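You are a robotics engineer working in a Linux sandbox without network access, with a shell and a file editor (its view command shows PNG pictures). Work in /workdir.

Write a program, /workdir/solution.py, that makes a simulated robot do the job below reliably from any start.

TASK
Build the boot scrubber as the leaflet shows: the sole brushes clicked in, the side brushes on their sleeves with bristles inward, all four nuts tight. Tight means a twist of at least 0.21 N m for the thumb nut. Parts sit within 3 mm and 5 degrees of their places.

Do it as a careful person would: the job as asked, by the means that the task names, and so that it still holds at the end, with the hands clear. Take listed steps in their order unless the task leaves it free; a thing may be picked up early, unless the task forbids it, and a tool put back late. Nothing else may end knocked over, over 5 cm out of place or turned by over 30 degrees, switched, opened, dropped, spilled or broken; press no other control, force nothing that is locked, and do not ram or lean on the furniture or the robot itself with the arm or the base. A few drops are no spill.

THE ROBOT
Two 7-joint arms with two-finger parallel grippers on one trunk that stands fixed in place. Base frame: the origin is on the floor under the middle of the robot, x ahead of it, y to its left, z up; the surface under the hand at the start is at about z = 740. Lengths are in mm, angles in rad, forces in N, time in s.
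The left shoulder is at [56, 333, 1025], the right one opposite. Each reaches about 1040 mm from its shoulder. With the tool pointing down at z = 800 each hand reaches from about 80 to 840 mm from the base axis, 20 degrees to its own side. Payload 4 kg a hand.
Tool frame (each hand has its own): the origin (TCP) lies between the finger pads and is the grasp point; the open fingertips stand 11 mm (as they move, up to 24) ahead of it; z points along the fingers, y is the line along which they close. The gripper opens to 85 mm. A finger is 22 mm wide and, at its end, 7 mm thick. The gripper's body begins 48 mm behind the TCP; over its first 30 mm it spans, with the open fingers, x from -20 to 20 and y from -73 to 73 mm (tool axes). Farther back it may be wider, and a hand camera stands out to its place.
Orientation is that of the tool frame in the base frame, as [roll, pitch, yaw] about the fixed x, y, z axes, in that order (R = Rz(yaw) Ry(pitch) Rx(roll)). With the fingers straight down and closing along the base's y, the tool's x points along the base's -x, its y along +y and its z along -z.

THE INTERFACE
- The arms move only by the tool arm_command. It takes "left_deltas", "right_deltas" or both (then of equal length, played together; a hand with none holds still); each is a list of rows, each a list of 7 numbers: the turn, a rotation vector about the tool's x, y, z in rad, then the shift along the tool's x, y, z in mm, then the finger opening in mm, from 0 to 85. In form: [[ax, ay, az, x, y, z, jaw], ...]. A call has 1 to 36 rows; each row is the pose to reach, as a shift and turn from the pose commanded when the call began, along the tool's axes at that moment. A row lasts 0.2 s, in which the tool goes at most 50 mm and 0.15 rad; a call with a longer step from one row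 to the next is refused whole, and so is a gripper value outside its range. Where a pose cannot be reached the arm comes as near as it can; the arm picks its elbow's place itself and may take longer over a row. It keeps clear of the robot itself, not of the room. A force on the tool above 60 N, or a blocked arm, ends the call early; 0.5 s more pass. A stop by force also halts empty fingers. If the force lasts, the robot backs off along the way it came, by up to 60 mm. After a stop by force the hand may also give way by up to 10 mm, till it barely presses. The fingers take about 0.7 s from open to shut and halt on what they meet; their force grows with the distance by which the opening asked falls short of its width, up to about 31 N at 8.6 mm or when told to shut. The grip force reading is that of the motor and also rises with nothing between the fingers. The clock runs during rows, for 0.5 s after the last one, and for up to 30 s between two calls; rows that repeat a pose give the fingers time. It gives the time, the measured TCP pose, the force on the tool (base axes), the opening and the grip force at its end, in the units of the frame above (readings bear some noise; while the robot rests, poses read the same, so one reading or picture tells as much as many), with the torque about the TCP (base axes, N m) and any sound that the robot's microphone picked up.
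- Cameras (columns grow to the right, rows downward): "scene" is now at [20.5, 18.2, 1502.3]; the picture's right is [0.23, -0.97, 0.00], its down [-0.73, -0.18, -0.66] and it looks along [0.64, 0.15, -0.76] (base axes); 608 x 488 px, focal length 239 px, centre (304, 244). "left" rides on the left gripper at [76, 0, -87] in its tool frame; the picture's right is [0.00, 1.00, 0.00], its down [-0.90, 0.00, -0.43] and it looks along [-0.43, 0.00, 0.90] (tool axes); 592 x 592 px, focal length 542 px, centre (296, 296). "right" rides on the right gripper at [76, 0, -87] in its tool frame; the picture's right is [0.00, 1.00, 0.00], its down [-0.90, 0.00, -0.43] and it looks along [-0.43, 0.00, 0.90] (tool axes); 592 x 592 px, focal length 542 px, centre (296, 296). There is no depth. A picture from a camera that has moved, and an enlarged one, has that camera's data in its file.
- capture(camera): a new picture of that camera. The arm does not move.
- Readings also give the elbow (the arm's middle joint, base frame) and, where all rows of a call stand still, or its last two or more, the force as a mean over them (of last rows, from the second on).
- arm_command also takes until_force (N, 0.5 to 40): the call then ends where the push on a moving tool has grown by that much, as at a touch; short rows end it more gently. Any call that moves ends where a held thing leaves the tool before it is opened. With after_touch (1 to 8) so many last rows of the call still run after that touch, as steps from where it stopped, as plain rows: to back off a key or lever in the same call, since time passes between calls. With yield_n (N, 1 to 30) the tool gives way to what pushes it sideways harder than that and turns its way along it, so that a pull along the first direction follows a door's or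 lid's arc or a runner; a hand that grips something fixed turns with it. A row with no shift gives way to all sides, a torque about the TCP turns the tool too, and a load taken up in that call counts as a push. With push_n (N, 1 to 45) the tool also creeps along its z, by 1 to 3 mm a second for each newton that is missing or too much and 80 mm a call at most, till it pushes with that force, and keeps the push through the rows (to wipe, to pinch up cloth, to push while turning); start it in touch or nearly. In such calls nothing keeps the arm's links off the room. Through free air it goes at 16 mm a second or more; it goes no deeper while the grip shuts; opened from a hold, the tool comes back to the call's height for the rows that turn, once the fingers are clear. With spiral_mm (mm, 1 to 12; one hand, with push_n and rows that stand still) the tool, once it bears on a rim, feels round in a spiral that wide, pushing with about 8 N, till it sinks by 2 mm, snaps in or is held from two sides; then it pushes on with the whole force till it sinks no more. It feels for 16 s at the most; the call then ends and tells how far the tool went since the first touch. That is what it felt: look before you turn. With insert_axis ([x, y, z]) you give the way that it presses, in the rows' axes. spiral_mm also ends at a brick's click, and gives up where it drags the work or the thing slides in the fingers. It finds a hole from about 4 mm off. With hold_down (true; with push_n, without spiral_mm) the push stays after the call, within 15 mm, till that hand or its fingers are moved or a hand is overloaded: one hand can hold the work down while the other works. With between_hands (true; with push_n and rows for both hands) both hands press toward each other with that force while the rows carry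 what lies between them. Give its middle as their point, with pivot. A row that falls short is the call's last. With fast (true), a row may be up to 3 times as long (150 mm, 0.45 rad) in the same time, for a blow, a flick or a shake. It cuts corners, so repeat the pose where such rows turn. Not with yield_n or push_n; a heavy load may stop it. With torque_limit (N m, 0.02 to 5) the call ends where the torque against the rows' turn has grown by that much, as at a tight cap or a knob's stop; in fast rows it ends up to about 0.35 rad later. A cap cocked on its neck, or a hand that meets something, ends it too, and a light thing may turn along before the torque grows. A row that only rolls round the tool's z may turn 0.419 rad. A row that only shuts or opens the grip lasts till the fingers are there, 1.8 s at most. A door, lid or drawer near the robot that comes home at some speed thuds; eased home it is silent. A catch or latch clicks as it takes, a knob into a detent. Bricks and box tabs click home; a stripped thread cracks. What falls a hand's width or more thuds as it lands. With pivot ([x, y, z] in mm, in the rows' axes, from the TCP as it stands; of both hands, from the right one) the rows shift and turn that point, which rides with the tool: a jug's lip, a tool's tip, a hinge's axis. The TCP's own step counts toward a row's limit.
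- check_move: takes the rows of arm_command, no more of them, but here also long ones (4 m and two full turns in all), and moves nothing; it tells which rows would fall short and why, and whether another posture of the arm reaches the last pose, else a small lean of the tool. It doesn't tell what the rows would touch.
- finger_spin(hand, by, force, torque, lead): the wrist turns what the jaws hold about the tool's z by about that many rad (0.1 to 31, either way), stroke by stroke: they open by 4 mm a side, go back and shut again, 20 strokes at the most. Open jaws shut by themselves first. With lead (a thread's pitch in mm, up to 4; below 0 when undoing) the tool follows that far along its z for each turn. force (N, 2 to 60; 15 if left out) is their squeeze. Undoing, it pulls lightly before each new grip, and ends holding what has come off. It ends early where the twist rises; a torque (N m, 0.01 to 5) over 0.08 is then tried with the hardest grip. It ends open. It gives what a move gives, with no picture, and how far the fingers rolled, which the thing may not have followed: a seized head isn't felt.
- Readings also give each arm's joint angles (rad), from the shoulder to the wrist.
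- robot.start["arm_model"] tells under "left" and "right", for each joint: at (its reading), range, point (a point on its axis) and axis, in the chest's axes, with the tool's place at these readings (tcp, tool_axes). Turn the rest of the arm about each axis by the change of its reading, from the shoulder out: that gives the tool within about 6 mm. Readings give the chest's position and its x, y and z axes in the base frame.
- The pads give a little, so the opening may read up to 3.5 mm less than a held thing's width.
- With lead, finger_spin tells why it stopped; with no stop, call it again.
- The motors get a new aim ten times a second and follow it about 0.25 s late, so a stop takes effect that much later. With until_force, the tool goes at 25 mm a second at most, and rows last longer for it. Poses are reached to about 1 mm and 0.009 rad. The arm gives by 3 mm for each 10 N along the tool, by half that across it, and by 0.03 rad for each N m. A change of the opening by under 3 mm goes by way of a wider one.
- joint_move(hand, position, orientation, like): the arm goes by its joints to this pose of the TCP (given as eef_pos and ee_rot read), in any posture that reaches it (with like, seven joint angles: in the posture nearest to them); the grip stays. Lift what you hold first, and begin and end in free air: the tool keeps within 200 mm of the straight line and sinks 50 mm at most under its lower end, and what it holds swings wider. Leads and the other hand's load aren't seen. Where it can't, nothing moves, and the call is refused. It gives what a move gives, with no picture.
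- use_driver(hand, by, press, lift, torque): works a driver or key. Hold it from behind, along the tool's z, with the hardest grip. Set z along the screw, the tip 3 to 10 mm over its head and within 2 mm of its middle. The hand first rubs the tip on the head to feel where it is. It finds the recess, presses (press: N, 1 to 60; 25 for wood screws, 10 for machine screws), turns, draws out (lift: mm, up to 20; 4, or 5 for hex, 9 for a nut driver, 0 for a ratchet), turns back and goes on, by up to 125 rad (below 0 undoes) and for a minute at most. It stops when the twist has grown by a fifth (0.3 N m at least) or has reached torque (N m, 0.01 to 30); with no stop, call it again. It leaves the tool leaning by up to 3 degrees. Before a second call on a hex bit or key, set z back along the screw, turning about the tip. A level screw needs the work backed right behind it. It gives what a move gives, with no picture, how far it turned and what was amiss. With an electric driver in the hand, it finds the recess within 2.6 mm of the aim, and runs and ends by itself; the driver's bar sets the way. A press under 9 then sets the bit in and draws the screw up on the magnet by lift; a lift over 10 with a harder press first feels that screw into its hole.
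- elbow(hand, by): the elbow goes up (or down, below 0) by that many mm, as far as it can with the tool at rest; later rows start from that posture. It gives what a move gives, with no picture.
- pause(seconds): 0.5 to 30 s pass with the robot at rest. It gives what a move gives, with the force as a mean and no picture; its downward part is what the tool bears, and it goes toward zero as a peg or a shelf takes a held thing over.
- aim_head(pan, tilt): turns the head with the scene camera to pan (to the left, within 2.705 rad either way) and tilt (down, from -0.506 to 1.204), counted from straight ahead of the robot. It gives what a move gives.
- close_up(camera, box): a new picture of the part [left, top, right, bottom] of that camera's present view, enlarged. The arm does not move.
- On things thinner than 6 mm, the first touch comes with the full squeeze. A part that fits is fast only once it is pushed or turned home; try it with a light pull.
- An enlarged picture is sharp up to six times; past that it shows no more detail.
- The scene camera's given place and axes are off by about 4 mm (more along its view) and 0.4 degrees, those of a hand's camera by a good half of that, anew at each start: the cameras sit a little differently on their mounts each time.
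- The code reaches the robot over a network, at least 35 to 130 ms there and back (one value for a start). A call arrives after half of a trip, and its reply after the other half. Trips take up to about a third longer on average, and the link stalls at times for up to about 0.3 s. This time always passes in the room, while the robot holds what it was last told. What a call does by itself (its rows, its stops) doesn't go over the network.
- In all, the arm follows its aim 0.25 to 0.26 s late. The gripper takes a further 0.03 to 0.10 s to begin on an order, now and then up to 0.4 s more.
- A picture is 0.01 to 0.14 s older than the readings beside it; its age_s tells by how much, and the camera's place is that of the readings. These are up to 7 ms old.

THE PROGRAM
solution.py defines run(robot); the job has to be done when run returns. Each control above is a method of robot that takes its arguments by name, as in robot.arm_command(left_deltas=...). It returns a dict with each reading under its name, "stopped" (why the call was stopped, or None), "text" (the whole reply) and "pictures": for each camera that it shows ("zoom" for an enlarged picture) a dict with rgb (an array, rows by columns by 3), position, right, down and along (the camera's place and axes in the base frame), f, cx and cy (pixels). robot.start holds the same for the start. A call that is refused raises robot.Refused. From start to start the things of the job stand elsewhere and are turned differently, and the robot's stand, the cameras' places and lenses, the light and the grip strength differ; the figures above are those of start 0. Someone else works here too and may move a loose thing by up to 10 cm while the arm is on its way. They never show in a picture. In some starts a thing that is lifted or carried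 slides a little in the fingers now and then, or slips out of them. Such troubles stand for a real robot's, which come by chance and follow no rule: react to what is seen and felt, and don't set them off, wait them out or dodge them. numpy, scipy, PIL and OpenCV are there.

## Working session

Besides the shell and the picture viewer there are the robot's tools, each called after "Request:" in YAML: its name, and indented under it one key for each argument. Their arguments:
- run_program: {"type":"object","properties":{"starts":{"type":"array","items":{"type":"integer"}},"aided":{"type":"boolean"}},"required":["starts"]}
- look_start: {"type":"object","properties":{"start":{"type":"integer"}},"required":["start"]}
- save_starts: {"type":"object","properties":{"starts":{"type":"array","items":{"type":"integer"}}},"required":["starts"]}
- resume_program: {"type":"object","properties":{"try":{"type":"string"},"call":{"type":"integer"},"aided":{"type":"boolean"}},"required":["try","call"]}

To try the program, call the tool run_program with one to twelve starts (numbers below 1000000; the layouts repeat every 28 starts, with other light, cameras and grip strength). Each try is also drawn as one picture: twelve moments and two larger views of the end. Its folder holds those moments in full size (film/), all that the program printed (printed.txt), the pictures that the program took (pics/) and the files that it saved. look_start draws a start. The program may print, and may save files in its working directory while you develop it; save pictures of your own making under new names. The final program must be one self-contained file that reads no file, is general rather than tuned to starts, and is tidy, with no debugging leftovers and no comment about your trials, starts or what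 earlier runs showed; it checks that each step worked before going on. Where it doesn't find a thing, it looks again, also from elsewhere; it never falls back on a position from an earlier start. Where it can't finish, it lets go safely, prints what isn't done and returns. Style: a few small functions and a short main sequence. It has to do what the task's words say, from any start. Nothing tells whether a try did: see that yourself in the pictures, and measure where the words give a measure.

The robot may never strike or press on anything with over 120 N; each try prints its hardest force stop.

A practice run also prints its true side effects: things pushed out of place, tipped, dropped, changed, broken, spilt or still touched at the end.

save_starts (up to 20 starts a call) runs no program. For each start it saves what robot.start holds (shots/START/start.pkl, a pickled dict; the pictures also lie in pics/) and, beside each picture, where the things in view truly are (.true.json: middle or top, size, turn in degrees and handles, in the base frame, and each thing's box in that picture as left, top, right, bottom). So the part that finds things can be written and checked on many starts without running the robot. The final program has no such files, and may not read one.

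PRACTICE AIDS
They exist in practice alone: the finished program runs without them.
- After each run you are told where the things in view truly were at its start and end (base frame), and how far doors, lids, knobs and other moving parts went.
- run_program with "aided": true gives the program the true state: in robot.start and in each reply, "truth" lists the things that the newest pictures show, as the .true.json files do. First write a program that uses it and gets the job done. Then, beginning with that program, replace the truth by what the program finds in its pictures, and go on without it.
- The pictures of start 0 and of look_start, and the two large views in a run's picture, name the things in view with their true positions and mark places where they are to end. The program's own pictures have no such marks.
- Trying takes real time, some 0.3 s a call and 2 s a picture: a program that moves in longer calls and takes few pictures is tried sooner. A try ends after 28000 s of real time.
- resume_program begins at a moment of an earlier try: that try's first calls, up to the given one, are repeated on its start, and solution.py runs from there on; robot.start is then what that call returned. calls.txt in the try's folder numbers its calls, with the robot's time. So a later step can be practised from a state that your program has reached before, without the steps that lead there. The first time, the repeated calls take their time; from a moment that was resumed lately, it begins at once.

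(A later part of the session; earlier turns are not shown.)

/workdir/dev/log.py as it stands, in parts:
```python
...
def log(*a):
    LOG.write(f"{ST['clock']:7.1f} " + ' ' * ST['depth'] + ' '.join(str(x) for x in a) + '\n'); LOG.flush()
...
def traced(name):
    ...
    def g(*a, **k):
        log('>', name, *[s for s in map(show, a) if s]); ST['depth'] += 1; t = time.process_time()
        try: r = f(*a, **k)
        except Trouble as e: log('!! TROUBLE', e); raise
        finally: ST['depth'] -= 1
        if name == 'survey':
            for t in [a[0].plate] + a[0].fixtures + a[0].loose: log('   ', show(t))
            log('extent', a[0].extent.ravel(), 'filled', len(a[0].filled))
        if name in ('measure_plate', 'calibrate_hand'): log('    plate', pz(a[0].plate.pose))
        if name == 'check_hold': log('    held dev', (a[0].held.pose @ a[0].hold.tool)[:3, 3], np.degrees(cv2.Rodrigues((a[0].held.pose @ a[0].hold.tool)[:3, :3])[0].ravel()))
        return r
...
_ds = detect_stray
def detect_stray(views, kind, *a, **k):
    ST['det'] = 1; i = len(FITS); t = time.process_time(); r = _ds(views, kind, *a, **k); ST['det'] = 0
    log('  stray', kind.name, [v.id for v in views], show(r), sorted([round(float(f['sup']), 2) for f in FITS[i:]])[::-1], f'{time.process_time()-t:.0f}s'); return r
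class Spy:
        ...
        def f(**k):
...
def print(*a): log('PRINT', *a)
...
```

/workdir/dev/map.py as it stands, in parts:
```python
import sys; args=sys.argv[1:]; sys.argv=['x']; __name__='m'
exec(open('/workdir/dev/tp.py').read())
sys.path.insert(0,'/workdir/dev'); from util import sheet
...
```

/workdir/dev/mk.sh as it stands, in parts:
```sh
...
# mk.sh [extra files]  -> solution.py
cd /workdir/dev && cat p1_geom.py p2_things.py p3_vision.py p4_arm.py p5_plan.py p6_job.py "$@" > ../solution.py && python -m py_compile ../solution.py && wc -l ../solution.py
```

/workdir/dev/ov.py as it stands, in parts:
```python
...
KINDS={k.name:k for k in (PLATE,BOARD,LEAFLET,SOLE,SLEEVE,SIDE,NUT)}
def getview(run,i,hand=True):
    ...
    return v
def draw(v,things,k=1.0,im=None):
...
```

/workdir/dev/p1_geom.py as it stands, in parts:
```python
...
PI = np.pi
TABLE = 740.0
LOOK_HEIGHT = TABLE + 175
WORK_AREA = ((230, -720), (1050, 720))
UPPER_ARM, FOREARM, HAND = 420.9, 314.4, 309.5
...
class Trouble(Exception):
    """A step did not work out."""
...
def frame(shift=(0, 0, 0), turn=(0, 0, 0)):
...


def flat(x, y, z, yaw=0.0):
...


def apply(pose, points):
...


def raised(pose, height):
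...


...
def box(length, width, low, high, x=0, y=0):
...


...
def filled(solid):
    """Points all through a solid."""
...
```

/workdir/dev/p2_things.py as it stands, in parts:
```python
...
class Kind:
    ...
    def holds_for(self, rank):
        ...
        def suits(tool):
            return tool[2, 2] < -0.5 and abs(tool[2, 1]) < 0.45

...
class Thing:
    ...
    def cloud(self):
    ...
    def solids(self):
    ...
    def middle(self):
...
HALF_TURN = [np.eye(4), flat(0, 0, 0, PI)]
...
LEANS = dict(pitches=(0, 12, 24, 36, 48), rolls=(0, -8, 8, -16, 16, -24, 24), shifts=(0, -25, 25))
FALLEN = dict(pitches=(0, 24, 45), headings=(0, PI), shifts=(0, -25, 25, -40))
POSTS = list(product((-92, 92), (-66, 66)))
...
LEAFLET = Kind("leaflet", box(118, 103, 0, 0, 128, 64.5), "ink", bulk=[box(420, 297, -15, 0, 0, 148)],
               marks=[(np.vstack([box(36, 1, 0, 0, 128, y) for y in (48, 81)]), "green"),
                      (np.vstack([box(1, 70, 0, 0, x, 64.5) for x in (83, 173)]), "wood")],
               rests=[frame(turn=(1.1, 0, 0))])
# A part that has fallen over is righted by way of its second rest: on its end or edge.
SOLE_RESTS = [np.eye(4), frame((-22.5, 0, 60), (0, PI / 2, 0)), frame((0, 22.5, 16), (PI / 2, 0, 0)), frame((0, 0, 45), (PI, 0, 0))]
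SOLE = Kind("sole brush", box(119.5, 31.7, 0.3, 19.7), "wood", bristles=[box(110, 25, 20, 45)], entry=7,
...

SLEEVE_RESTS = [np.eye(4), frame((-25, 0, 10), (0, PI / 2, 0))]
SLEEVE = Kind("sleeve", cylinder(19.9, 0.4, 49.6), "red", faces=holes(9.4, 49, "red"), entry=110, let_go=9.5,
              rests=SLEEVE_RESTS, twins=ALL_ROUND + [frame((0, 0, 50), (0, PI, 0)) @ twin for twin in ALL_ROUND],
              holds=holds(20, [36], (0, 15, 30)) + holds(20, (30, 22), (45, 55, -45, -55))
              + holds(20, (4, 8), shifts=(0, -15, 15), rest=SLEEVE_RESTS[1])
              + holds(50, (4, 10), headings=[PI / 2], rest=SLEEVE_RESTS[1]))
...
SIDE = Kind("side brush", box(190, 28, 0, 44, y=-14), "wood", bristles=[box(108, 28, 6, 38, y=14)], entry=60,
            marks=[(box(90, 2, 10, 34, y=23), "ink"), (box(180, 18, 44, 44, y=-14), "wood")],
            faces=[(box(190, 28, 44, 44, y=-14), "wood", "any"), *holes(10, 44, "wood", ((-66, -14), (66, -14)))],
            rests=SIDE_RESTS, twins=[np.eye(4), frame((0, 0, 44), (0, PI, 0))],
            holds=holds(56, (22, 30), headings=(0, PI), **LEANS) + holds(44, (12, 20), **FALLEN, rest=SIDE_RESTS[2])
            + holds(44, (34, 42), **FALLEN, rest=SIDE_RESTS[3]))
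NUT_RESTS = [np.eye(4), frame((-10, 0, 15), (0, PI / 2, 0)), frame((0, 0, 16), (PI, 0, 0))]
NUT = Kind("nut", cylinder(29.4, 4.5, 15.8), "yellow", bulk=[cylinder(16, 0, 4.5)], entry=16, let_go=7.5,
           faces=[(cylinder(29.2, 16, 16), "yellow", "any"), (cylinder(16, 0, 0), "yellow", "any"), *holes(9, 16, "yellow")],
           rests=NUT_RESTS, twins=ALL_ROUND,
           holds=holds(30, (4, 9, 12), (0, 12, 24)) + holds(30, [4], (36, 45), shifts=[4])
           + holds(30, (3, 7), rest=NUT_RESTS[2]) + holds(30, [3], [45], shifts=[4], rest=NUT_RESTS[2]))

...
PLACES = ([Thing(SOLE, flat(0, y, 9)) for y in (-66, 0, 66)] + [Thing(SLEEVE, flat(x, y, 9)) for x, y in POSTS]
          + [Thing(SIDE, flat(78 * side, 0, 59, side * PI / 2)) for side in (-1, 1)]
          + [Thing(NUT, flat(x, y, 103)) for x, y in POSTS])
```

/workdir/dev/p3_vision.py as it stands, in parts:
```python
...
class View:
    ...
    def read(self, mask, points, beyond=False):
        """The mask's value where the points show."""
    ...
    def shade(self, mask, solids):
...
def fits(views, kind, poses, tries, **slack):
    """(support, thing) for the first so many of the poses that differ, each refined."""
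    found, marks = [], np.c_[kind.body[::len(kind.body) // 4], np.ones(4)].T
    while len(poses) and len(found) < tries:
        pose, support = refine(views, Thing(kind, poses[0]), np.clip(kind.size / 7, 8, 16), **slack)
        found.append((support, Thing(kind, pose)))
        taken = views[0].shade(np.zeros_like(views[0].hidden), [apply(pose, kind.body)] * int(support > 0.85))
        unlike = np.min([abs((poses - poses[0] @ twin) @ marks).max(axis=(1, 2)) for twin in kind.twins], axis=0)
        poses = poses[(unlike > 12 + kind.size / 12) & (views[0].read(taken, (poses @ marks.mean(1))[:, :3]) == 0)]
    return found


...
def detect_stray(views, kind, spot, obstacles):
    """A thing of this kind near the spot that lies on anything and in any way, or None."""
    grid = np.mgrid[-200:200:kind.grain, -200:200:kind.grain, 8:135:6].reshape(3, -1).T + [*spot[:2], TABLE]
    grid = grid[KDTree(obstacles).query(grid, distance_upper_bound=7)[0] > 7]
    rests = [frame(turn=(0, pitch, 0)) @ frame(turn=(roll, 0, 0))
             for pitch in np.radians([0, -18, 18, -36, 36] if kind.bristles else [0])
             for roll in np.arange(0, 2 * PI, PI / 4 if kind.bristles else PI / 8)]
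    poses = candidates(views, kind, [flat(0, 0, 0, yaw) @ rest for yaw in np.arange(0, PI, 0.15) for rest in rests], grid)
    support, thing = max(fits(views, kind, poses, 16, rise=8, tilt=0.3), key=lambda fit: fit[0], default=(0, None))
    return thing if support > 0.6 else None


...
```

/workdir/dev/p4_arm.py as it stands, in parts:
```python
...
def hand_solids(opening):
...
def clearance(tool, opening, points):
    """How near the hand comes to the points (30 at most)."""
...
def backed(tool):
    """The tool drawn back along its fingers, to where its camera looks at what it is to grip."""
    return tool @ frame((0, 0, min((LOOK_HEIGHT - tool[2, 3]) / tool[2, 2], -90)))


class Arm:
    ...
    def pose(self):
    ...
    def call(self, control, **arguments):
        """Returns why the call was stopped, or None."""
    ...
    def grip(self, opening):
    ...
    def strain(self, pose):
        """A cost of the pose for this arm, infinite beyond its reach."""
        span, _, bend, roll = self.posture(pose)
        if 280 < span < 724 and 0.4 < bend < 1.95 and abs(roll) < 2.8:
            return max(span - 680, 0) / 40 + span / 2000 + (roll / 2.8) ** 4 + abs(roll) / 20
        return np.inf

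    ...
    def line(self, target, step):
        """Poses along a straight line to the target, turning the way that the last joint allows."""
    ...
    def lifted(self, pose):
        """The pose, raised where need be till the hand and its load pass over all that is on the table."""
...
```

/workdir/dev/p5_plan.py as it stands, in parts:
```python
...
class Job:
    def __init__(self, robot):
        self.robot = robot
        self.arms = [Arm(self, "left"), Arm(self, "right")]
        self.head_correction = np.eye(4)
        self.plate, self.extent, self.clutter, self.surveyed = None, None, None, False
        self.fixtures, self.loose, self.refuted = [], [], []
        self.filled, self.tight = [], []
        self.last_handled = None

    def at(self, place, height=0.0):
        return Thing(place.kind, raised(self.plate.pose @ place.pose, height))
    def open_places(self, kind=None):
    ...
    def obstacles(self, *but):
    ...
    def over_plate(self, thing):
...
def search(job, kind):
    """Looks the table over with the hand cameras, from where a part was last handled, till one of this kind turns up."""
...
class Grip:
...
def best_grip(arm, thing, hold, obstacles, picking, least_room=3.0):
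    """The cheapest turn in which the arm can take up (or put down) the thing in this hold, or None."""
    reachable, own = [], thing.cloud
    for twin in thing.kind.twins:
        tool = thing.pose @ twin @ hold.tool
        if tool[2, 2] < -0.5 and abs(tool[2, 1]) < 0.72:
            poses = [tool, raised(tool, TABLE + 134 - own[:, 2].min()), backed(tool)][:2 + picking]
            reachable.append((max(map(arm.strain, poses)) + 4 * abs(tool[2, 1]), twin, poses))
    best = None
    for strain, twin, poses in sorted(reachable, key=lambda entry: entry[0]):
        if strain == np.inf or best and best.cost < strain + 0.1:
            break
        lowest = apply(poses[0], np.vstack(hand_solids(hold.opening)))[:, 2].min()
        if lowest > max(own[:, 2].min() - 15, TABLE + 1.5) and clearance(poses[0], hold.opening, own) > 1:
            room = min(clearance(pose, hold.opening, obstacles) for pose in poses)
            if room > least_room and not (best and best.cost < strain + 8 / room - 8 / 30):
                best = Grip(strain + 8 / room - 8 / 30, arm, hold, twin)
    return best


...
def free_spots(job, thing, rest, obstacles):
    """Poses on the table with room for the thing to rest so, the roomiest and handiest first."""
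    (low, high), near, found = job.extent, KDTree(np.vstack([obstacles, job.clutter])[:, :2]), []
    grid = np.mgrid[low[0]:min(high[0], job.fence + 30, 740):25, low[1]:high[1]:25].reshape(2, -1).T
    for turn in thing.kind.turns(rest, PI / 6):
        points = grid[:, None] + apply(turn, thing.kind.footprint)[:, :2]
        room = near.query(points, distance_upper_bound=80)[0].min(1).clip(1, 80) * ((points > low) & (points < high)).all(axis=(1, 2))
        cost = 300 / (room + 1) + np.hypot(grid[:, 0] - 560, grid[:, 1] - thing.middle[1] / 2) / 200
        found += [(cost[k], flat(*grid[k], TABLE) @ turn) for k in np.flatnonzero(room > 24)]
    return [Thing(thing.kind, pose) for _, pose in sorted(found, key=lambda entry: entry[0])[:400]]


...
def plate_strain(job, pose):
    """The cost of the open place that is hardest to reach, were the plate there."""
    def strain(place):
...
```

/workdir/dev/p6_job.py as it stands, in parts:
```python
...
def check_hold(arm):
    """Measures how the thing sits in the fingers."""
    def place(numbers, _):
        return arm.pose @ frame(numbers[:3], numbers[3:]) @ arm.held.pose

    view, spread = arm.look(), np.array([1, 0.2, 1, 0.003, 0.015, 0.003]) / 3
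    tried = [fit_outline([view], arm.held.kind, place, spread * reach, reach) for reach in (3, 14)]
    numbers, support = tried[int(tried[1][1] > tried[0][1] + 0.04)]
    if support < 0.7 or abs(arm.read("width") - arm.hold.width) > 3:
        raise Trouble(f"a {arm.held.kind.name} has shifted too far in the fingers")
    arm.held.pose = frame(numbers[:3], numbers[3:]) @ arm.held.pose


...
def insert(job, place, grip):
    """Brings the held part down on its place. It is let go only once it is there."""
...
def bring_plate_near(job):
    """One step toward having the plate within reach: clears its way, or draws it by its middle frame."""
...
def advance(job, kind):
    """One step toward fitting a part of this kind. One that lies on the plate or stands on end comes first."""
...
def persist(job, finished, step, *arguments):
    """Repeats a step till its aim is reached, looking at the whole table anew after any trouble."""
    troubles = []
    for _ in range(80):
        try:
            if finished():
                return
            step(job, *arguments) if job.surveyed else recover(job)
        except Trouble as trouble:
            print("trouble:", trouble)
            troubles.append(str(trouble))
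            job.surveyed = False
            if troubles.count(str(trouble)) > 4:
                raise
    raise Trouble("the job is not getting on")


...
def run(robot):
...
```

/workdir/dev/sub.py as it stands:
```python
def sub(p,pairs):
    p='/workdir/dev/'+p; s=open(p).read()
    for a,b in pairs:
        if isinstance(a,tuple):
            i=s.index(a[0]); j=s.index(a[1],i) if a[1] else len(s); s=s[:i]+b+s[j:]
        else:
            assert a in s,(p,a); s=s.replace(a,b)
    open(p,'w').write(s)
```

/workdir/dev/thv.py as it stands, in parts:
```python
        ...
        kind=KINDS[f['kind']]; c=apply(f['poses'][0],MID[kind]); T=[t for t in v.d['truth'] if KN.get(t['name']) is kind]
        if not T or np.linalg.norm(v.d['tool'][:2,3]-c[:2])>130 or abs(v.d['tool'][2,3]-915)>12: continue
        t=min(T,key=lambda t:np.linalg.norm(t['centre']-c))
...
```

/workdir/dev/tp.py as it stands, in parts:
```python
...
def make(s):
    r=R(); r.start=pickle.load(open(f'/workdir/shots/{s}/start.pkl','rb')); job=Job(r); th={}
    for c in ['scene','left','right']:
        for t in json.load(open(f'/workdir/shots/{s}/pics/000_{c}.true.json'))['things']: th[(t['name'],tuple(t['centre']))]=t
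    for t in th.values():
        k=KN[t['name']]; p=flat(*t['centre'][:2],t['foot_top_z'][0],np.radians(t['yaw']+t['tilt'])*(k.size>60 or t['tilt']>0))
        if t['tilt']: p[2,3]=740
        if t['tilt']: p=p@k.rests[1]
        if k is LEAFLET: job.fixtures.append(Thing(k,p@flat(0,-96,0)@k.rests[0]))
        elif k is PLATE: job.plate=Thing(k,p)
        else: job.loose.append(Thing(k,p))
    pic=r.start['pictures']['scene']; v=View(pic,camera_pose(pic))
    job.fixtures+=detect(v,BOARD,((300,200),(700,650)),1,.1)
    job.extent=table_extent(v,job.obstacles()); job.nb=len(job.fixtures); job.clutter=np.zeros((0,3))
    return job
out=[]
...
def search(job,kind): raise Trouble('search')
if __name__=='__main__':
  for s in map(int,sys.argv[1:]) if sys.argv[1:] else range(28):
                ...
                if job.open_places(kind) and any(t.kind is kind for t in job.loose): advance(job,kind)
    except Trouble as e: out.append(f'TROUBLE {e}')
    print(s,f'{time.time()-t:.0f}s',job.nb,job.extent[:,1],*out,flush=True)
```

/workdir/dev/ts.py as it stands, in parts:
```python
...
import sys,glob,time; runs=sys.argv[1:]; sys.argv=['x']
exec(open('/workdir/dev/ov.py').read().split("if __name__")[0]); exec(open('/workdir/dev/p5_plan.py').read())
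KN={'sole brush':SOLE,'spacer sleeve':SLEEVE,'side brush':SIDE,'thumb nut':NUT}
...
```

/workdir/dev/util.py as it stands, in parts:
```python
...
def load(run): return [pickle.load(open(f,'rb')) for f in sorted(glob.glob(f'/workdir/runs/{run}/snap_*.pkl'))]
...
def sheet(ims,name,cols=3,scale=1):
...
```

```bash
cd /workdir
python - <<'EOF'
exec(open('dev/sub.py').read())
sub('p2_things.py',[(('''SOLE_RESTS = [np.eye(4)''','''SLEEVE_RESTS ='''),
'''SOLE_RESTS = [np.eye(4), frame((-22, 0, 62.4), (0, 1.728, 0)), frame((0, 22.3, 18.3), (1.693, 0, 0)), frame((0, 0, 45), (PI, 0, 0))]
SOLE = Kind("sole brush", box(119.5, 31.7, 0.3, 19.7), "wood", bristles=[box(110, 25, 20, 45)], entry=7,
            marks=[(box(96, 12, 32, 38), "dark"), (box(96, 16, 0, 2), "wood")], rests=SOLE_RESTS, twins=HALF_TURN,
            holds=holds(32, (10, 15), **LEANS) + holds(32, (24, 32), **FALLEN, rest=SOLE_RESTS[3])
            + holds(45, (12, 18), **FALLEN, rest=frame((0, 22.5, 16), (PI / 2, 0, 0))))

'''),
('FALLEN = dict(pitches=(0, 24, 45), headings=(0, PI), shifts=(0, -25, 25, -40))','FALLEN = dict(pitches=(0, 24, 45), rolls=(0, -16, 16, -30, 30), headings=(0, PI), shifts=(0, -25, 25, -40))')])
sub('p3_vision.py',[('[0, -18, 18, -36, 36] if kind.bristles','np.arange(-80, 81, 20) if kind.bristles'),
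('''        found.append((support, Thing(kind, pose)))
''','''        in_sight = np.mean([view.read(view.hidden, apply(pose, kind.body), 1) == 0 for view in views])
        found.append((support * min(in_sight / 0.45, 1), Thing(kind, pose)))
''')])
sub('p4_arm.py',[('''        if 280 < span < 724 and 0.4 < bend < 1.95 and abs(roll) < 2.8:
''','''        x, y, _ = apply(pose, (0, 0, -HAND)) - self.shoulder * [1, -1, 1]
        if 280 < span < 724 and 0.4 < bend < 1.95 and abs(roll) < 2.8 and x > 90 and np.hypot(x, y) > 290:
'''),
('"""A cost of the pose for this arm, infinite beyond its reach."""','"""A cost of the pose for this arm, infinite beyond its reach and near the trunk or the other shoulder."""')])
sub('p5_plan.py',[('''        self.last_handled = None

''','''        self.last_handled, self.doubt, self.dice = None, 0, np.random.default_rng(0)

    def whim(self, count=None):
        """An addition to a cost, so that a choice which led to trouble isn't made over and over."""
        return self.doubt * self.dice.random(count)

'''),
('''            if room > least_room and not (best and best.cost < strain + 8 / room - 8 / 30):
                best = Grip(strain + 8 / room - 8 / 30, arm, hold, twin)
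''','''            cost = strain + 8 / max(room, 1) - 8 / 30 + arm.job.whim()
            if room > least_room and not (best and best.cost < cost):
                best = Grip(cost, arm, hold, twin)
'''),
('grid[:, 1] - thing.middle[1] / 2) / 200\n','grid[:, 1] - thing.middle[1] / 2) / 200 + job.whim(len(grid))\n')])
sub('p6_job.py',[('''    troubles = []
''','''    troubles, job.doubt = [], 0
'''),('''            job.surveyed = False
            if troubles.count(str(trouble)) > 4:
''','''            job.surveyed, job.doubt = False, troubles.count(str(trouble))
            if job.doubt > 6:
'''),('if support < 0.7 or abs(arm.read("width")','if support < 0.5 or abs(arm.read("width")')])
EOF
cat > dev/tf.py <<'EOF'
"""tf.py seed n [kind]: planner on random fallen states"""
import sys; A=sys.argv[1:]; sys.argv=['x']
exec(open('/workdir/dev/tp.py').read().split("if __name__")[0])
import copy as cp
ORD=(SOLE,SLEEVE,SIDE,NUT)
def fallen(seed,want=None):
    rng=np.random.default_rng(seed); s=int(rng.choice([k for k in range(28) if k not in(16,26)])); job=make(s)
    kind=ORD[want] if want is not None else ORD[rng.choice(4,p=[.35,.2,.25,.2])]
    while plate_strain(job,job.plate.pose)==np.inf: bring_plate_near(job)
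    n=[p for p in PLACES if p.kind is kind]; k=PLACES.index(n[0])+rng.integers(len(n))
    for p in PLACES[:k]: job.filled.append(p); job.loose.remove(next(t for t in job.loose if t.kind is p.kind))
    th=[t for t in job.loose if t.kind is kind]; th=th[rng.integers(len(th))]; near=KDTree(job.obstacles(th)); home=th.middle[:2].copy()
    mode=rng.random()<.3
    for _ in range(300):
        r=rng.choice(len(kind.rests),p={SOLE:[.3,.05,.55,.1],SLEEVE:[.1,.9],SIDE:[.5,.02,.3,.18],NUT:[.5,0,.5]}[kind])
        xy=(job.plate.middle[:2]+rng.normal(size=2)*90) if mode else home+rng.normal(size=2)*45
        th.pose=flat(*xy,TABLE,rng.random()*6.28)@kind.rests[r]
        if job.over_plate(th): th.pose=raised(th.pose,15 if kind.bristles else 9)
        c=th.cloud
        if near.query(c)[0].min()>5 and th.middle[0]>job.extent[0,0] and abs(th.middle[1])<620 and c[:,0].max()<job.fence+70: break
    return job,kind,th,f"{seed} L{s} {kind.name[:4]} r{r} {th.middle} y{np.degrees(np.arctan2(th.pose[1,0],th.pose[0,0])):.0f} {'PLATE'+str(apply(np.linalg.inv(job.plate.pose),th.middle)[:2]) if job.over_plate(th) else ''} filled{k}"
if __name__=='__main__' and A:
  for seed in range(int(A[0]),int(A[0])+int(A[1])):
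    job,kind,th,txt=fallen(seed,int(A[2]) if A[2:] else None); out.clear(); t=time.time()
    try:
        for _ in range(16):
            if job.open_places(kind): advance(job,kind)
        if job.open_places(kind): out.append('TROUBLE loop')
    except Trouble as e: out.append(f'TROUBLE {e}')
    print(txt,f'{time.time()-t:.0f}s |',*out,flush=True)
EOF
(timeout 550 python dev/tf.py 0 50 > /tmp/a.txt 2>&1 &  timeout 550 python dev/tf.py 50 50 > /tmp/b.txt 2>&1; wait); cat /tmp/a.txt /tmp/b.txt | wc -l; grep -h "TROUBLE\|Error" /tmp/a.txt /tmp/b.txt | cut -c1-200
```

```text
100
0 L23 sole r2 [ 669. -269.  757.] y-55  filled1 24s | R:so R->nut[374. 130.] R->nut[ 599. -420.] TROUBLE no hand can get at a sole brush
2 L22 sole r2 [ 463. -158.  757.] y176  filled0 12s | L:so L[ 0. 24.]->sole[548. 242.] L:so R->nut[ 723. -308.] TROUBLE no hand can get at a sole brush
57 L1 slee r1 [886. 126. 750.] y-99  filled5 0s | R[ 0. 30.]->slee[568. 122.] R:sl TROUBLE no hand can get at a sleeve
65 L4 slee r1 [790.  87. 750.] y174  filled3 1s | L:sl L:sl L[ 0. 15.]->slee[488. -71.] R:sl TROUBLE no hand can get at a sleeve
91 L20 nut r2 [693.   1. 746.] y139  filled10 0s | R:nu R:nu TROUBLE no hand can get at a nut
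```

```bash
cd /workdir && cat /tmp/a.txt /tmp/b.txt | grep -v TROUBLE | grep "r[1-3]" | sed 's/ \+/ /g' | cut -c1-190 | head -24; cat > /tmp/d4.py <<'EOF'
import sys; seeds=list(map(int,sys.argv[1:])); sys.argv=['x']
exec(open('/workdir/dev/tf.py').read().split("if __name__=='__main__' and A")[0])
sys.path.insert(0,'/workdir/dev'); from util import sheet
ims=[]
for seed in seeds:
    job,kind,th,txt=fallen(seed); im=np.full((420,420,3),255,np.uint8); c=th.middle
    for t in job.things:
        for p in t.cloud: cv2.circle(im,(int(210-(p[1]-c[1])),int(210-(p[0]-c[0]))),1,(255,0,0) if t is th else (0,0,255) if p[2]>830 else (0,160,0) if p[2]<757 else (90,90,90),-1)
    cv2.putText(im,txt[:34],(2,14),0,.5,(0,0,0)); ims.append(im)
sheet(ims,'ov',3)
EOF
python /tmp/d4.py 0 2 57 65 91
```

```text
3 L22 sole r2 [943. 410. 757.] y-174 filled0 1s | L:so L:so L*->sole[567. 253.]^ L[ 0. 48.]->sole[ 723. -358.] R:so
6 L11 sole r3 [566. 366. 775.] y119 filled1 1s | L:so L*->sole[527. 133.]^ R[ 0. 48.]->sole[613. 139.] L:so
7 L25 nut r2 [507. -72. 746.] y-4 filled11 0s | R:nu R*->nut[ 525. -138.]^ R[ 0. 45.]->nut[ 516. -133.] L:nu
8 L19 nut r2 [ 800. -187. 746.] y134 filled10 2s | R:nu R*->nut[ 531. -318.]^ R[ 0. 12.]->nut[ 651. -309.] R:nu R[ 0. 36.]->nut[551. 141.] L:nu
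9 L10 sole r2 [886. 375. 757.] y-50 filled2 1s | L*->sole[649. 291.]^ L[ 0. 48.]->sole[738. 235.] L:so
11 L3 slee r1 [447. 83. 750.] y-176 filled3 1s | L:sl R:sl L:sl L[ 0. 55.]->slee[530. 151.] R:sl
14 L3 slee r1 [615. 176. 750.] y-86 filled6 0s | L[ 0. -45.]->slee[555. 151.] L:sl
16 L14 slee r1 [852. 211. 750.] y-71 filled5 0s | R:sl L*->slee[544. 107.]^ R[ 0. 55.]->slee[569. 107.] L:sl
17 L20 sole r2 [622. 402. 757.] y-140 filled2 1s | L*->sole[624. 166.]^ L[-9. 48.]->sole[577. 466.] L:so
20 L24 slee r1 [592. 183. 750.] y-5 filled4 1s | L:sl R[ 0. 15.]->slee[460. 202.] L:sl L*->slee[464. 190.]^ L[ 0. 55.]->slee[535. 202.] L:sl
22 L21 sole r2 [805. 38. 757.] y-73 filled1 1s | L:so L*->sole[353. 91.]^ R[ 0. 48.]->sole[653. 219.] L:so
26 L23 sole r2 [673. 227. 757.] y61 filled1 1s | R:so L*->sole[399. 177.]^ R[ 0. 48.]->sole[474. 455.] L:so
29 L25 slee r1 [486. -97. 750.] y-20 filled3 1s | L:sl L:sl L:sl R[ 0. 55.]->slee[416. -58.] L:sl
30 L2 slee r1 [514. 94. 750.] y39 filled3 1s | R:sl L:sl L:sl L[ 0. 55.]->slee[582. 47.] R:sl
31 L14 sole r2 [744. 100. 757.] y18 filled2 1s | L*->sole[591. 107.]^ L[ 0. 48.]->sole[619. 132.] L:so
32 L23 side r3 [ 470. -311. 782.] y-165 filled7 2s | R:si R[-64. 26.]->side[ 538. -314.]^ R[ 0. 36.]->side[ 524. -345.] R:si
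33 L23 side r3 [ 371. -212. 782.] y4 filled7 3s | R:si R*->side[ 568. -381.]^ R*->side[ 538. -276.]^ R[ 9. 36.]->side[ 524. -320.] R:si
36 L9 slee r1 [560. 279. 750.] y-45 filled3 0s | L:sl L:sl L:sl L[ 0. 45.]->slee[564. 248.] L:sl
37 L4 side r3 [752. -8. 782.] y-103 filled8 1s | R*->side[ 549. -102.]^ R[ 0. 36.]->side[ 563. -146.] R:si
38 L6 sole r2 [517. 340. 757.] y124 filled1 1s | L:so L*->sole[698. 329.]^ L[ 0. 48.]->sole[704. 318.] L:so
39 L27 slee r1 [493. 247. 750.] y82 filled5 0s | L[ 0. 15.]->slee[608. 236.] L:sl L[ 0. 45.]->slee[583. 236.] L:sl
42 L2 slee r1 [618. 66. 750.] y-86 filled6 0s | L[ 0. 45.]->slee[582. 47.] R:sl
43 L13 sole r2 [724. 110. 757.] y95 filled1 1s | L:so L*->sole[696. 81.]^ R[ 0. 48.]->sole[696. 109.] L:so
44 L18 sole r2 [363. -70. 757.] y148 filled0 2s | L:so R*->sole[570. 141.]^ L[-9. 48.]->sole[673. 141.] L:so L[-16. 0.]->sole[548. 141.] R:so
```

View /workdir/pics/ov.png

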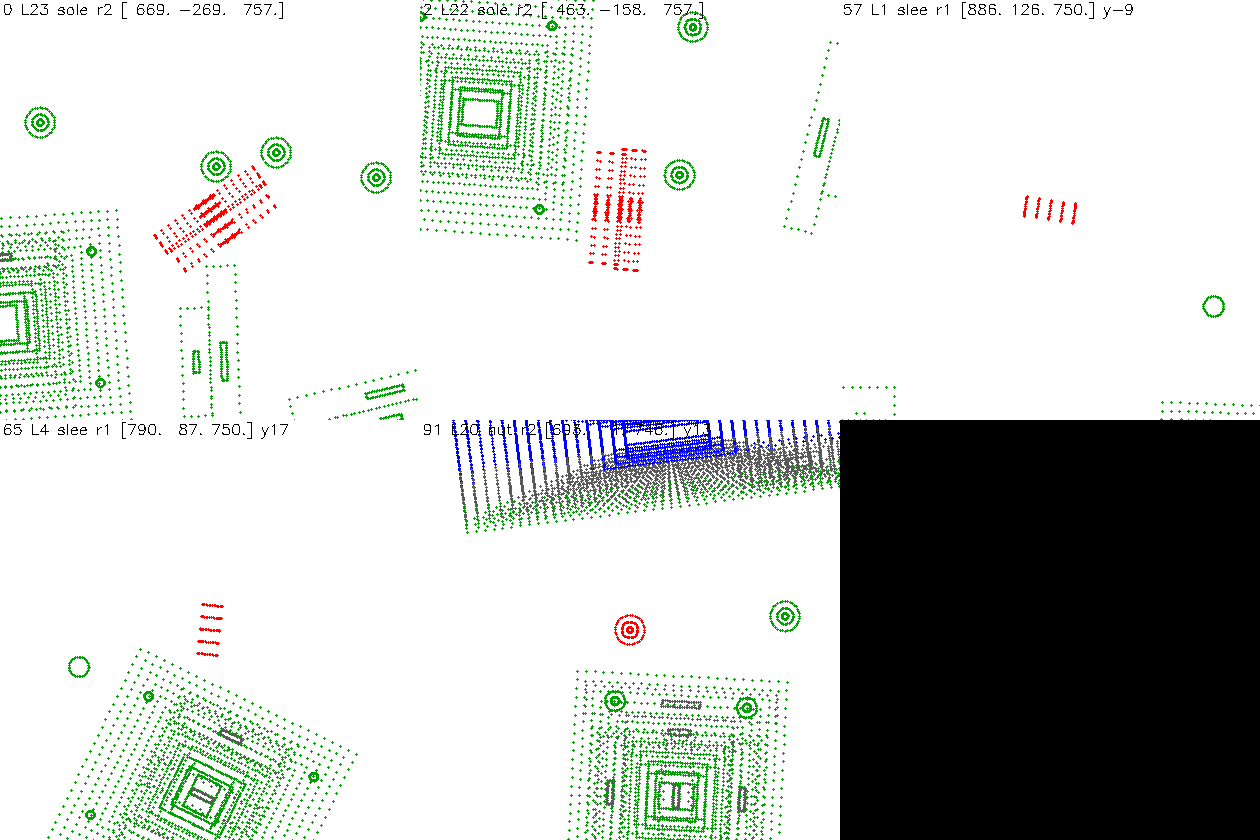

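```bash
cd /workdir && cat > /tmp/d5.py <<'EOF'
import sys; seeds=list(map(int,sys.argv[1:])); sys.argv=['x']
exec(open('/workdir/dev/tf.py').read().split("if __name__=='__main__' and A")[0])
from collections import Counter
for seed in seeds:
    job,kind,th,txt=fallen(seed); obs=job.obstacles(th); own=th.cloud; C=Counter(); rooms=[]
    for hold,arm,twin in product(kind.holds,job.arms,kind.twins):
        tool=th.pose@twin@hold.tool
        if not(tool[2,2]<-.5 and abs(tool[2,1])<.72): continue
        poses=[tool,raised(tool,TABLE+134-own[:,2].min()),backed(tool)]
        st=[arm.strain(p) for p in poses]
        if max(st)==np.inf: C['reach%d'%np.argmax(st)]+=1; continue
        if apply(tool,np.vstack(hand_solids(hold.opening)))[:,2].min()<TABLE+1.5: C['table']+=1; continue
        if clearance(tool,hold.opening,own)<=1: C['own']+=1; continue
        r=[clearance(p,hold.opening,obs) for p in poses]; rooms.append(min(r))
        C['ok' if min(r)>1.5 else 'room%d'%np.argmin(r)]+=1
    print(txt,dict(C),job.fence,job.extent.ravel())
EOF
python /tmp/d5.py 0 2 57 65 91
```

```text
0 L23 sole r2 [ 669. -269.  757.] y-55  filled1 {'reach0': 298, 'room0': 97, 'ok': 21, 'reach1': 42, 'table': 4, 'reach2': 18} inf [ 349. -720.  771.  535.]
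2 L22 sole r2 [ 463. -158.  757.] y176  filled0 {'room0': 78, 'ok': 53, 'reach0': 243, 'reach2': 58, 'reach1': 48} inf [ 423. -633.  836.  601.]
57 L1 slee r1 [886. 126. 750.] y-99  filled5 {'reach0': 282, 'table': 4, 'reach2': 2} inf [ 393. -703.  880.  549.]
65 L4 slee r1 [790.  87. 750.] y174  filled3 {'reach0': 264, 'table': 20, 'room0': 8} inf [ 463. -646.  969.  599.]
91 L20 nut r2 [693.   1. 746.] y139  filled10 {'reach1': 59, 'reach0': 26, 'room0': 9, 'reach2': 2} 743.8220786847354 [ 402. -709.  989.  539.]
```

```bash
cd /workdir && python - <<'EOF'
exec(open('dev/sub.py').read())
sub('p2_things.py',[('abs(tool[2, 1]) < 0.45','abs(tool[2, 1]) < 0.65'),
('holds(20, (4, 8), shifts=(0, -15, 15), rest=SLEEVE_RESTS[1])','holds(20, (4, 8, 12), (0, 15, 30), shifts=(0, -15, 15), rest=SLEEVE_RESTS[1])'),
('holds(30, (3, 7), rest=NUT_RESTS[2]) + holds(30, [3], [45],','holds(30, (3, 7), (0, 12, 24), rest=NUT_RESTS[2]) + holds(30, [3], (36, 45),')])
sub('p4_arm.py',[('0.4 < bend < 1.95','0.2 < bend < 1.95'),('return max(span - 680, 0) / 40 + span','return max(span - 680, 0) / 40 + 10 * max(0.45 - bend, 0) + span')])
sub('tp.py',[("job.nb=len(job.fixtures);","job.nb=len(job.fixtures); job.extent[1,0]=max(job.extent[1,0],950);")])
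sub('tf.py',[("job.plate.middle[:2]+rng.normal(size=2)*90","job.plate.middle[:2]+rng.normal(size=2)*60"),("15 if kind.bristles else 9","rng.choice([9,16,55]) if kind.bristles else 9.1"),("if near.query(c)[0].min()>5 and","if near.query(c)[0].min()>(1.5 if mode else 4) and")])
EOF
(timeout 560 python dev/tf.py 0 130 > /tmp/a.txt 2>&1 &  timeout 560 python dev/tf.py 130 130 > /tmp/b.txt 2>&1; wait); cat /tmp/a.txt /tmp/b.txt | wc -l; grep -c PLATE /tmp/a.txt /tmp/b.txt; grep -h "TROUBLE\|Error" /tmp/a.txt /tmp/b.txt | sed 's/ \+/ /g' | cut -c1-200
```

```text
260
/tmp/a.txt:31
/tmp/b.txt:28
12 L15 nut r0 [515. 85. 759.] y-122 PLATE[-48. -97.] filled10 1s | TROUBLE no hand can get at a nut
19 L15 nut r0 [524. 72. 759.] y-166 PLATE[-34. -88.] filled10 1s | TROUBLE no hand can get at a nut
55 L27 nut r0 [421. 52. 759.] y-107 PLATE[-75. -3.] filled12 1s | TROUBLE no hand can get at a nut
57 L1 slee r1 [886. 126. 750.] y-99 filled5 0s | R[ 0. 30.]->slee[568. 122.] R:sl TROUBLE no hand can get at a sleeve
91 L20 nut r2 [638. -14. 755.] y139 PLATE[109. 37.] filled10 0s | TROUBLE no hand can get at a nut
98 L8 nut r0 [ 648. -142. 759.] y152 PLATE[-87. 12.] filled12 1s | TROUBLE no hand can get at a nut
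112 L5 nut r0 [715. 49. 750.] y94 filled9 1s | R:nu L:nu R->nut[ 560. -109.] L:nu TROUBLE no hand can get at a nut
118 L10 nut r2 [545. 152. 755.] y-63 PLATE[-82. -3.] filled12 0s | TROUBLE no hand can get at a nut
194 L25 nut r0 [619. 43. 759.] y-9 PLATE[90. -8.] filled12 1s | TROUBLE no hand can get at a nut
204 L20 nut r0 [605. 3. 759.] y-115 PLATE[76. 52.] filled11 1s | TROUBLE no hand can get at a nut
229 L13 nut r0 [515. 162. 759.] y125 PLATE[-109. 24.] filled12 1s | TROUBLE no hand can get at a nut
```

```bash
cd /workdir && python /tmp/d5.py 57 112; cat > dev/tst.py <<'EOF'
"""tst.py run[:firstid]...: re-run the stray detections of logged runs against the truth"""
import sys,glob,time,re; runs=sys.argv[1:]; sys.argv=['x']
exec(open('/workdir/dev/ov.py').read().split("if __name__")[0]); exec(open('/workdir/dev/p5_plan.py').read())
KN={'sole brush':SOLE,'spacer sleeve':SLEEVE,'side brush':SIDE,'thumb nut':NUT}
MID={SOLE:(0,0,22.5),SLEEVE:(0,0,25),SIDE:(0,0,22),NUT:(0,0,8)}
for spec in runs:
    run,*only=spec.split(':'); lines=open(f'/workdir/runs/{run}/log.txt').read().split('\n')
    F=pickle.load(open(f'/workdir/runs/{run}/fits.pkl','rb'))
    for k,l in enumerate(lines):
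        m=re.search(r'stray (.*?) \[([\d, ]+)\]',l)
        if not m: continue
        ids=eval('['+m[2]+']'); kind=KINDS[m[1]]
        if only and str(ids[0]) not in only[0].split(','): continue
        views=[getview(run,i) for i in ids]
        try:
            d=pickle.load(open(f'/workdir/runs/{run}/stray{ids[0]}.pkl','rb')); spot,obs=d['spot'],d['obs']
            for v,h in zip(views,d['hidden']): v.hidden=h
        except FileNotFoundError:
            sv=max(f['ids'][0] for f in F if f['kind']=='leaflet' and f['ids'][0]<ids[0]); best=lambda n:Thing(KINDS[n],max([f for f in F if f['kind']==n and f['ids']==[sv] and f['det']],key=lambda f:f['sup'])['poses'][0])
            things=[best(n) for n in('plate','leaflet','peg board')]
            things+=[Thing(KN[t['name']],flat(*t['centre'][:2],t['foot_top_z'][0],np.radians(t['yaw']))) for t in getview(run,sv).d['truth'] if t['name'] in KN and t['tilt']==0]
            obs=np.vstack([t.cloud for t in things]); spot=np.mean([apply(v.pose,(0,-60,400)) for v in views],axis=0)
            for v in views: v.shade(v.hidden,[t.solids[0] for t in things if t.kind.colour==kind.colour or t.kind is LEAFLET])
        t0=time.time(); S=[]; _f=fits
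        def fits(*a,**k): r=_f(*a,**k); S.extend(round(float(s),2) for s,_ in r); return r
        th=detect_stray(views,kind,spot,obs); fits=_f
        T={tuple(t['centre']):t['tilt'] for v in views for t in v.d['truth'] if KN.get(t['name']) is kind and np.linalg.norm(t['centre']-spot)<260}
        print(run,ids,f'{time.time()-t0:.0f}s',th and (apply(th.pose,MID[kind]).round(),round(np.degrees(np.arccos(th.pose[2,2])))),sorted(S)[::-1][:4],'truth',T,flush=True)
        if th: sheet([cv2.resize(draw(v,[(kind,th.pose)]),(400,400)) for v in views],'ov',4)
EOF
(python dev/tst.py 016_start4:70 016_start18:33 015_start0 > /tmp/a.txt 2>&1 & python dev/tst.py 016_start26:69,73,82 > /tmp/b.txt 2>&1; python dev/ts.py 016_start26:60,66 016_start4:58,67 016_start18:30 >> /tmp/b.txt 2>&1; wait); cat /tmp/a.txt /tmp/b.txt | cut -c1-330
```

```text
57 L1 slee r1 [886. 126. 750.] y-99  filled5 {'reach0': 694, 'table': 10, 'reach1': 2, 'reach2': 2} inf [ 393. -703.  950.  549.]
112 L5 nut r0 [715.  49. 750.] y94  filled9 {'reach1': 61, 'reach0': 202, 'room0': 88, 'reach2': 1} inf [ 435. -559.  950.  697.]
016_start4 [70, 71, 72, 73] 27s (array([473., 253., 799.]), 99) [0.98, 0.97, 0.56, 0.56] truth {(554.0, 94.0, 772.0): 0, (473.0, 253.0, 799.0): 99, (612.0, 63.0, 772.0): 0}
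016_start18 [33, 34, 35, 36] 25s (array([891., 252., 756.]), 96) [1.0, 0.88, 0.88, 0.88] truth {(891.0, 252.0, 756.0): 97}
016_start26 [69, 70, 71, 72] 12s (array([591.,  60., 798.]), 99) [0.97] truth {(602.0, -81.0, 772.0): 0, (591.0, 60.0, 799.0): 99}
016_start26 [73, 74, 75, 76] 20s None [0.59, 0.49, 0.45] truth {(591.0, 60.0, 799.0): 99}
016_start26 [82, 83, 84, 85] 16s (array([574., 293., 731.]), 180) [0.72, 0.71, 0.71, 0.63] truth {(591.0, 60.0, 799.0): 99}
016_start26 60 18s 2 11 slee[592. 282. 765.]r0e10 slee[479. 348. 750.]r1e3 sole[579.  70. 799.]r1e2 MISS ('sole bru', [602.0, -81.0, 772.0], 0) ('sole bru', [628.0, -210.0, 772.0], 0)
016_start26 66 17s 2 11 slee[592. 282. 765.]r0e10 slee[478. 348. 750.]r1e4 sole[589.  61. 799.]r1e2 MISS ('sole bru', [602.0, -81.0, 772.0], 0) ('sole bru', [628.0, -210.0, 772.0], 0)
016_start4 58 18s 2 11 slee[543. 440. 750.]r1e4 sole[624. 414. 763.]r3e25 MISS ('sole bru', [554.0, 94.0, 772.0], 0) ('sole bru', [641.0, 431.0, 759.0], 97) ('sole bru', [612.0, 63.0, 772.0], 0)
016_start4 67 17s 2 11 slee[543. 440. 750.]r1e3 sole[470. 255. 799.]r1e3 MISS ('sole bru', [554.0, 94.0, 772.0], 0) ('sole bru', [612.0, 63.0, 772.0], 0)
016_start18 30 15s 2 10 slee[505. 375. 750.]r1e3 MISS ('sole bru', [482.0, -80.0, 772.0], 0) ('sole bru', [614.0, -80.0, 772.0], 0) ('sole bru', [891.0, 252.0, 756.0], 97)
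```

```bash
cd /workdir && python - <<'EOF'
exec(open('dev/sub.py').read())
sub('p3_vision.py',[('''    grid = np.mgrid[-200:200:kind.grain, -200:200:kind.grain, 8:135:6].reshape(3, -1).T + [*spot[:2], TABLE]
    grid = grid[KDTree(obstacles).query(grid, distance_upper_bound=7)[0] > 7]
''','''    def could_lie_so(thing):
        height = thing.cloud[:, 2].min() - TABLE
        return -5 < min(height, others.query(thing.cloud)[0].min()) < 10 and others.query(thing.middle)[0] > 6

    others = KDTree(obstacles)
    grid = np.mgrid[-200:200:kind.grain, -200:200:kind.grain, 8:135:6].reshape(3, -1).T + [*spot[:2], TABLE]
    grid = grid[others.query(grid, distance_upper_bound=7)[0] > 7]
'''),
('''    support, thing = max(fits(views, kind, poses, 16, rise=8, tilt=0.3), key=lambda fit: fit[0], default=(0, None))
    return thing if support > 0.6 else None
''','''    ranked = sorted(fits(views, kind, poses, 16, rise=8, tilt=0.3), key=lambda fit: -fit[0])
    return next((thing for support, thing in ranked if support > 0.62 and could_lie_so(thing)), None)
''')])
sub('p4_arm.py',[('    return tool @ frame((0, 0, min((LOOK_HEIGHT - tool[2, 3]) / tool[2, 2], -90)))','    return tool @ frame((0, 0, -130))')])
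sub('p1_geom.py',[('LOOK_HEIGHT = TABLE + 175\n','')])
sub('p2_things.py',[('holds(30, (4, 9, 12), (0, 12, 24))','holds(30, (4, 9, 12), (0, 6, 12, 24))')])
sub('log.py',[("def detect_stray(views, kind, *a, **k):\n","def detect_stray(views, kind, *a, **k):\n    pickle.dump(dict(spot=a[0], obs=a[1], hidden=[v.hidden for v in views]), open(f'stray{views[0].id}.pkl', 'wb'))\n"),
("        except Trouble as e: log('!! TROUBLE', e); raise\n","        except Trouble as e:\n            if not hasattr(e, 'logged'): log('!! TROUBLE', e); e.logged = 1\n            raise\n"),
("        if name == 'survey':\n","""        if name in ('survey', 'search'):
            j = a[0]; pk = lambda ts: [(t.kind.name, t.pose) for t in ts]
            pickle.dump(dict(plate=j.plate.pose, fixtures=pk(j.fixtures), loose=pk(j.loose), filled=[PLACES.index(p) for p in j.filled], extent=j.extent, clutter=j.clutter), open(f"job{ST['clock']:.0f}.pkl", 'wb'))
            odd = {(t['name'][:9], tuple(t['centre']), t['tilt']) for t in ST.get('lasttruth') or [] if t['name'] in ('sole brush', 'side brush', 'thumb nut', 'spacer sleeve') and t['tilt'] > 2}
            if odd: log('  truth odd', odd)
        if name == 'survey':
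""")])
sub('thv.py',[("abs(v.d['tool'][2,3]-915)>12","v.d['tool'][2,3]>945")])
EOF
cat > dev/drop.py <<'EOF'

# ---- DEV: deliberate drops
_travel = Arm.travel; DROP = dict(n={}, rng=None)
def _dropping(self, target):
    if DROP['rng'] is None: DROP['rng'] = np.random.default_rng(int(abs(self.robot.start['right_eef_pos'][1]) * 10) + DROP_SEED)
    rng = DROP['rng']
    if self.held and DROP['n'].get(self.held.kind, 0) < DROP_MAX[self.held.kind.name] and rng.random() < 0.45:
        kind = self.held.kind; DROP['n'][kind] = DROP['n'].get(kind, 0) + 1
        way = self.line(target, 20); f = rng.choice([0, rng.uniform(0.5, 1), 1]); pose = way[int(f * (len(way) - 1))]
        tilted = pose @ frame(turn=(*rng.normal(size=2) * 0.22, 0))
        _travel(self, tilted if self.strain(self.lifted(tilted)) < np.inf else pose)
        self.grip(self.hold.opening); self.call('pause', seconds=1)
        raise Trouble(f'DROPPED a {kind.name} at {f:.1f}')
    _travel(self, target)
Arm.travel = _dropping
DROP_SEED = 0
DROP_MAX = {'sole brush': 2, 'sleeve': 1, 'side brush': 1, 'nut': 1}
EOF
dev/mk.sh log.py notight.py drop.py && dev/tpa.sh; grep -c . /tmp/plans.txt; grep TROUBLE /tmp/plans.txt | cut -c1-200; python dev/tf.py 57 1; python dev/tf.py 112 1
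```

```text
1360 ../solution.py
28
16 1s 1 [-761 486].. R[0 12]->sole[731 -436].... L[0 15]->slee[656 14]... TROUBLE search
26 5s 1 [-695 548] R->sole[705 -570] PULL[-112 -48]..... L->slee[555 130]. L[0 55]->slee[530 155]... TROUBLE search
57 L1 slee r1 [886. 126. 750.] y-99  filled5 0s | R[ 0. 30.]->slee[568. 122.] R:sl TROUBLE no hand can get at a sleeve
112 L5 nut r0 [715.  49. 750.] y94  filled9 1s | R:nu L:nu R->nut[ 560. -109.] L:nu TROUBLE no hand can get at a nut
```

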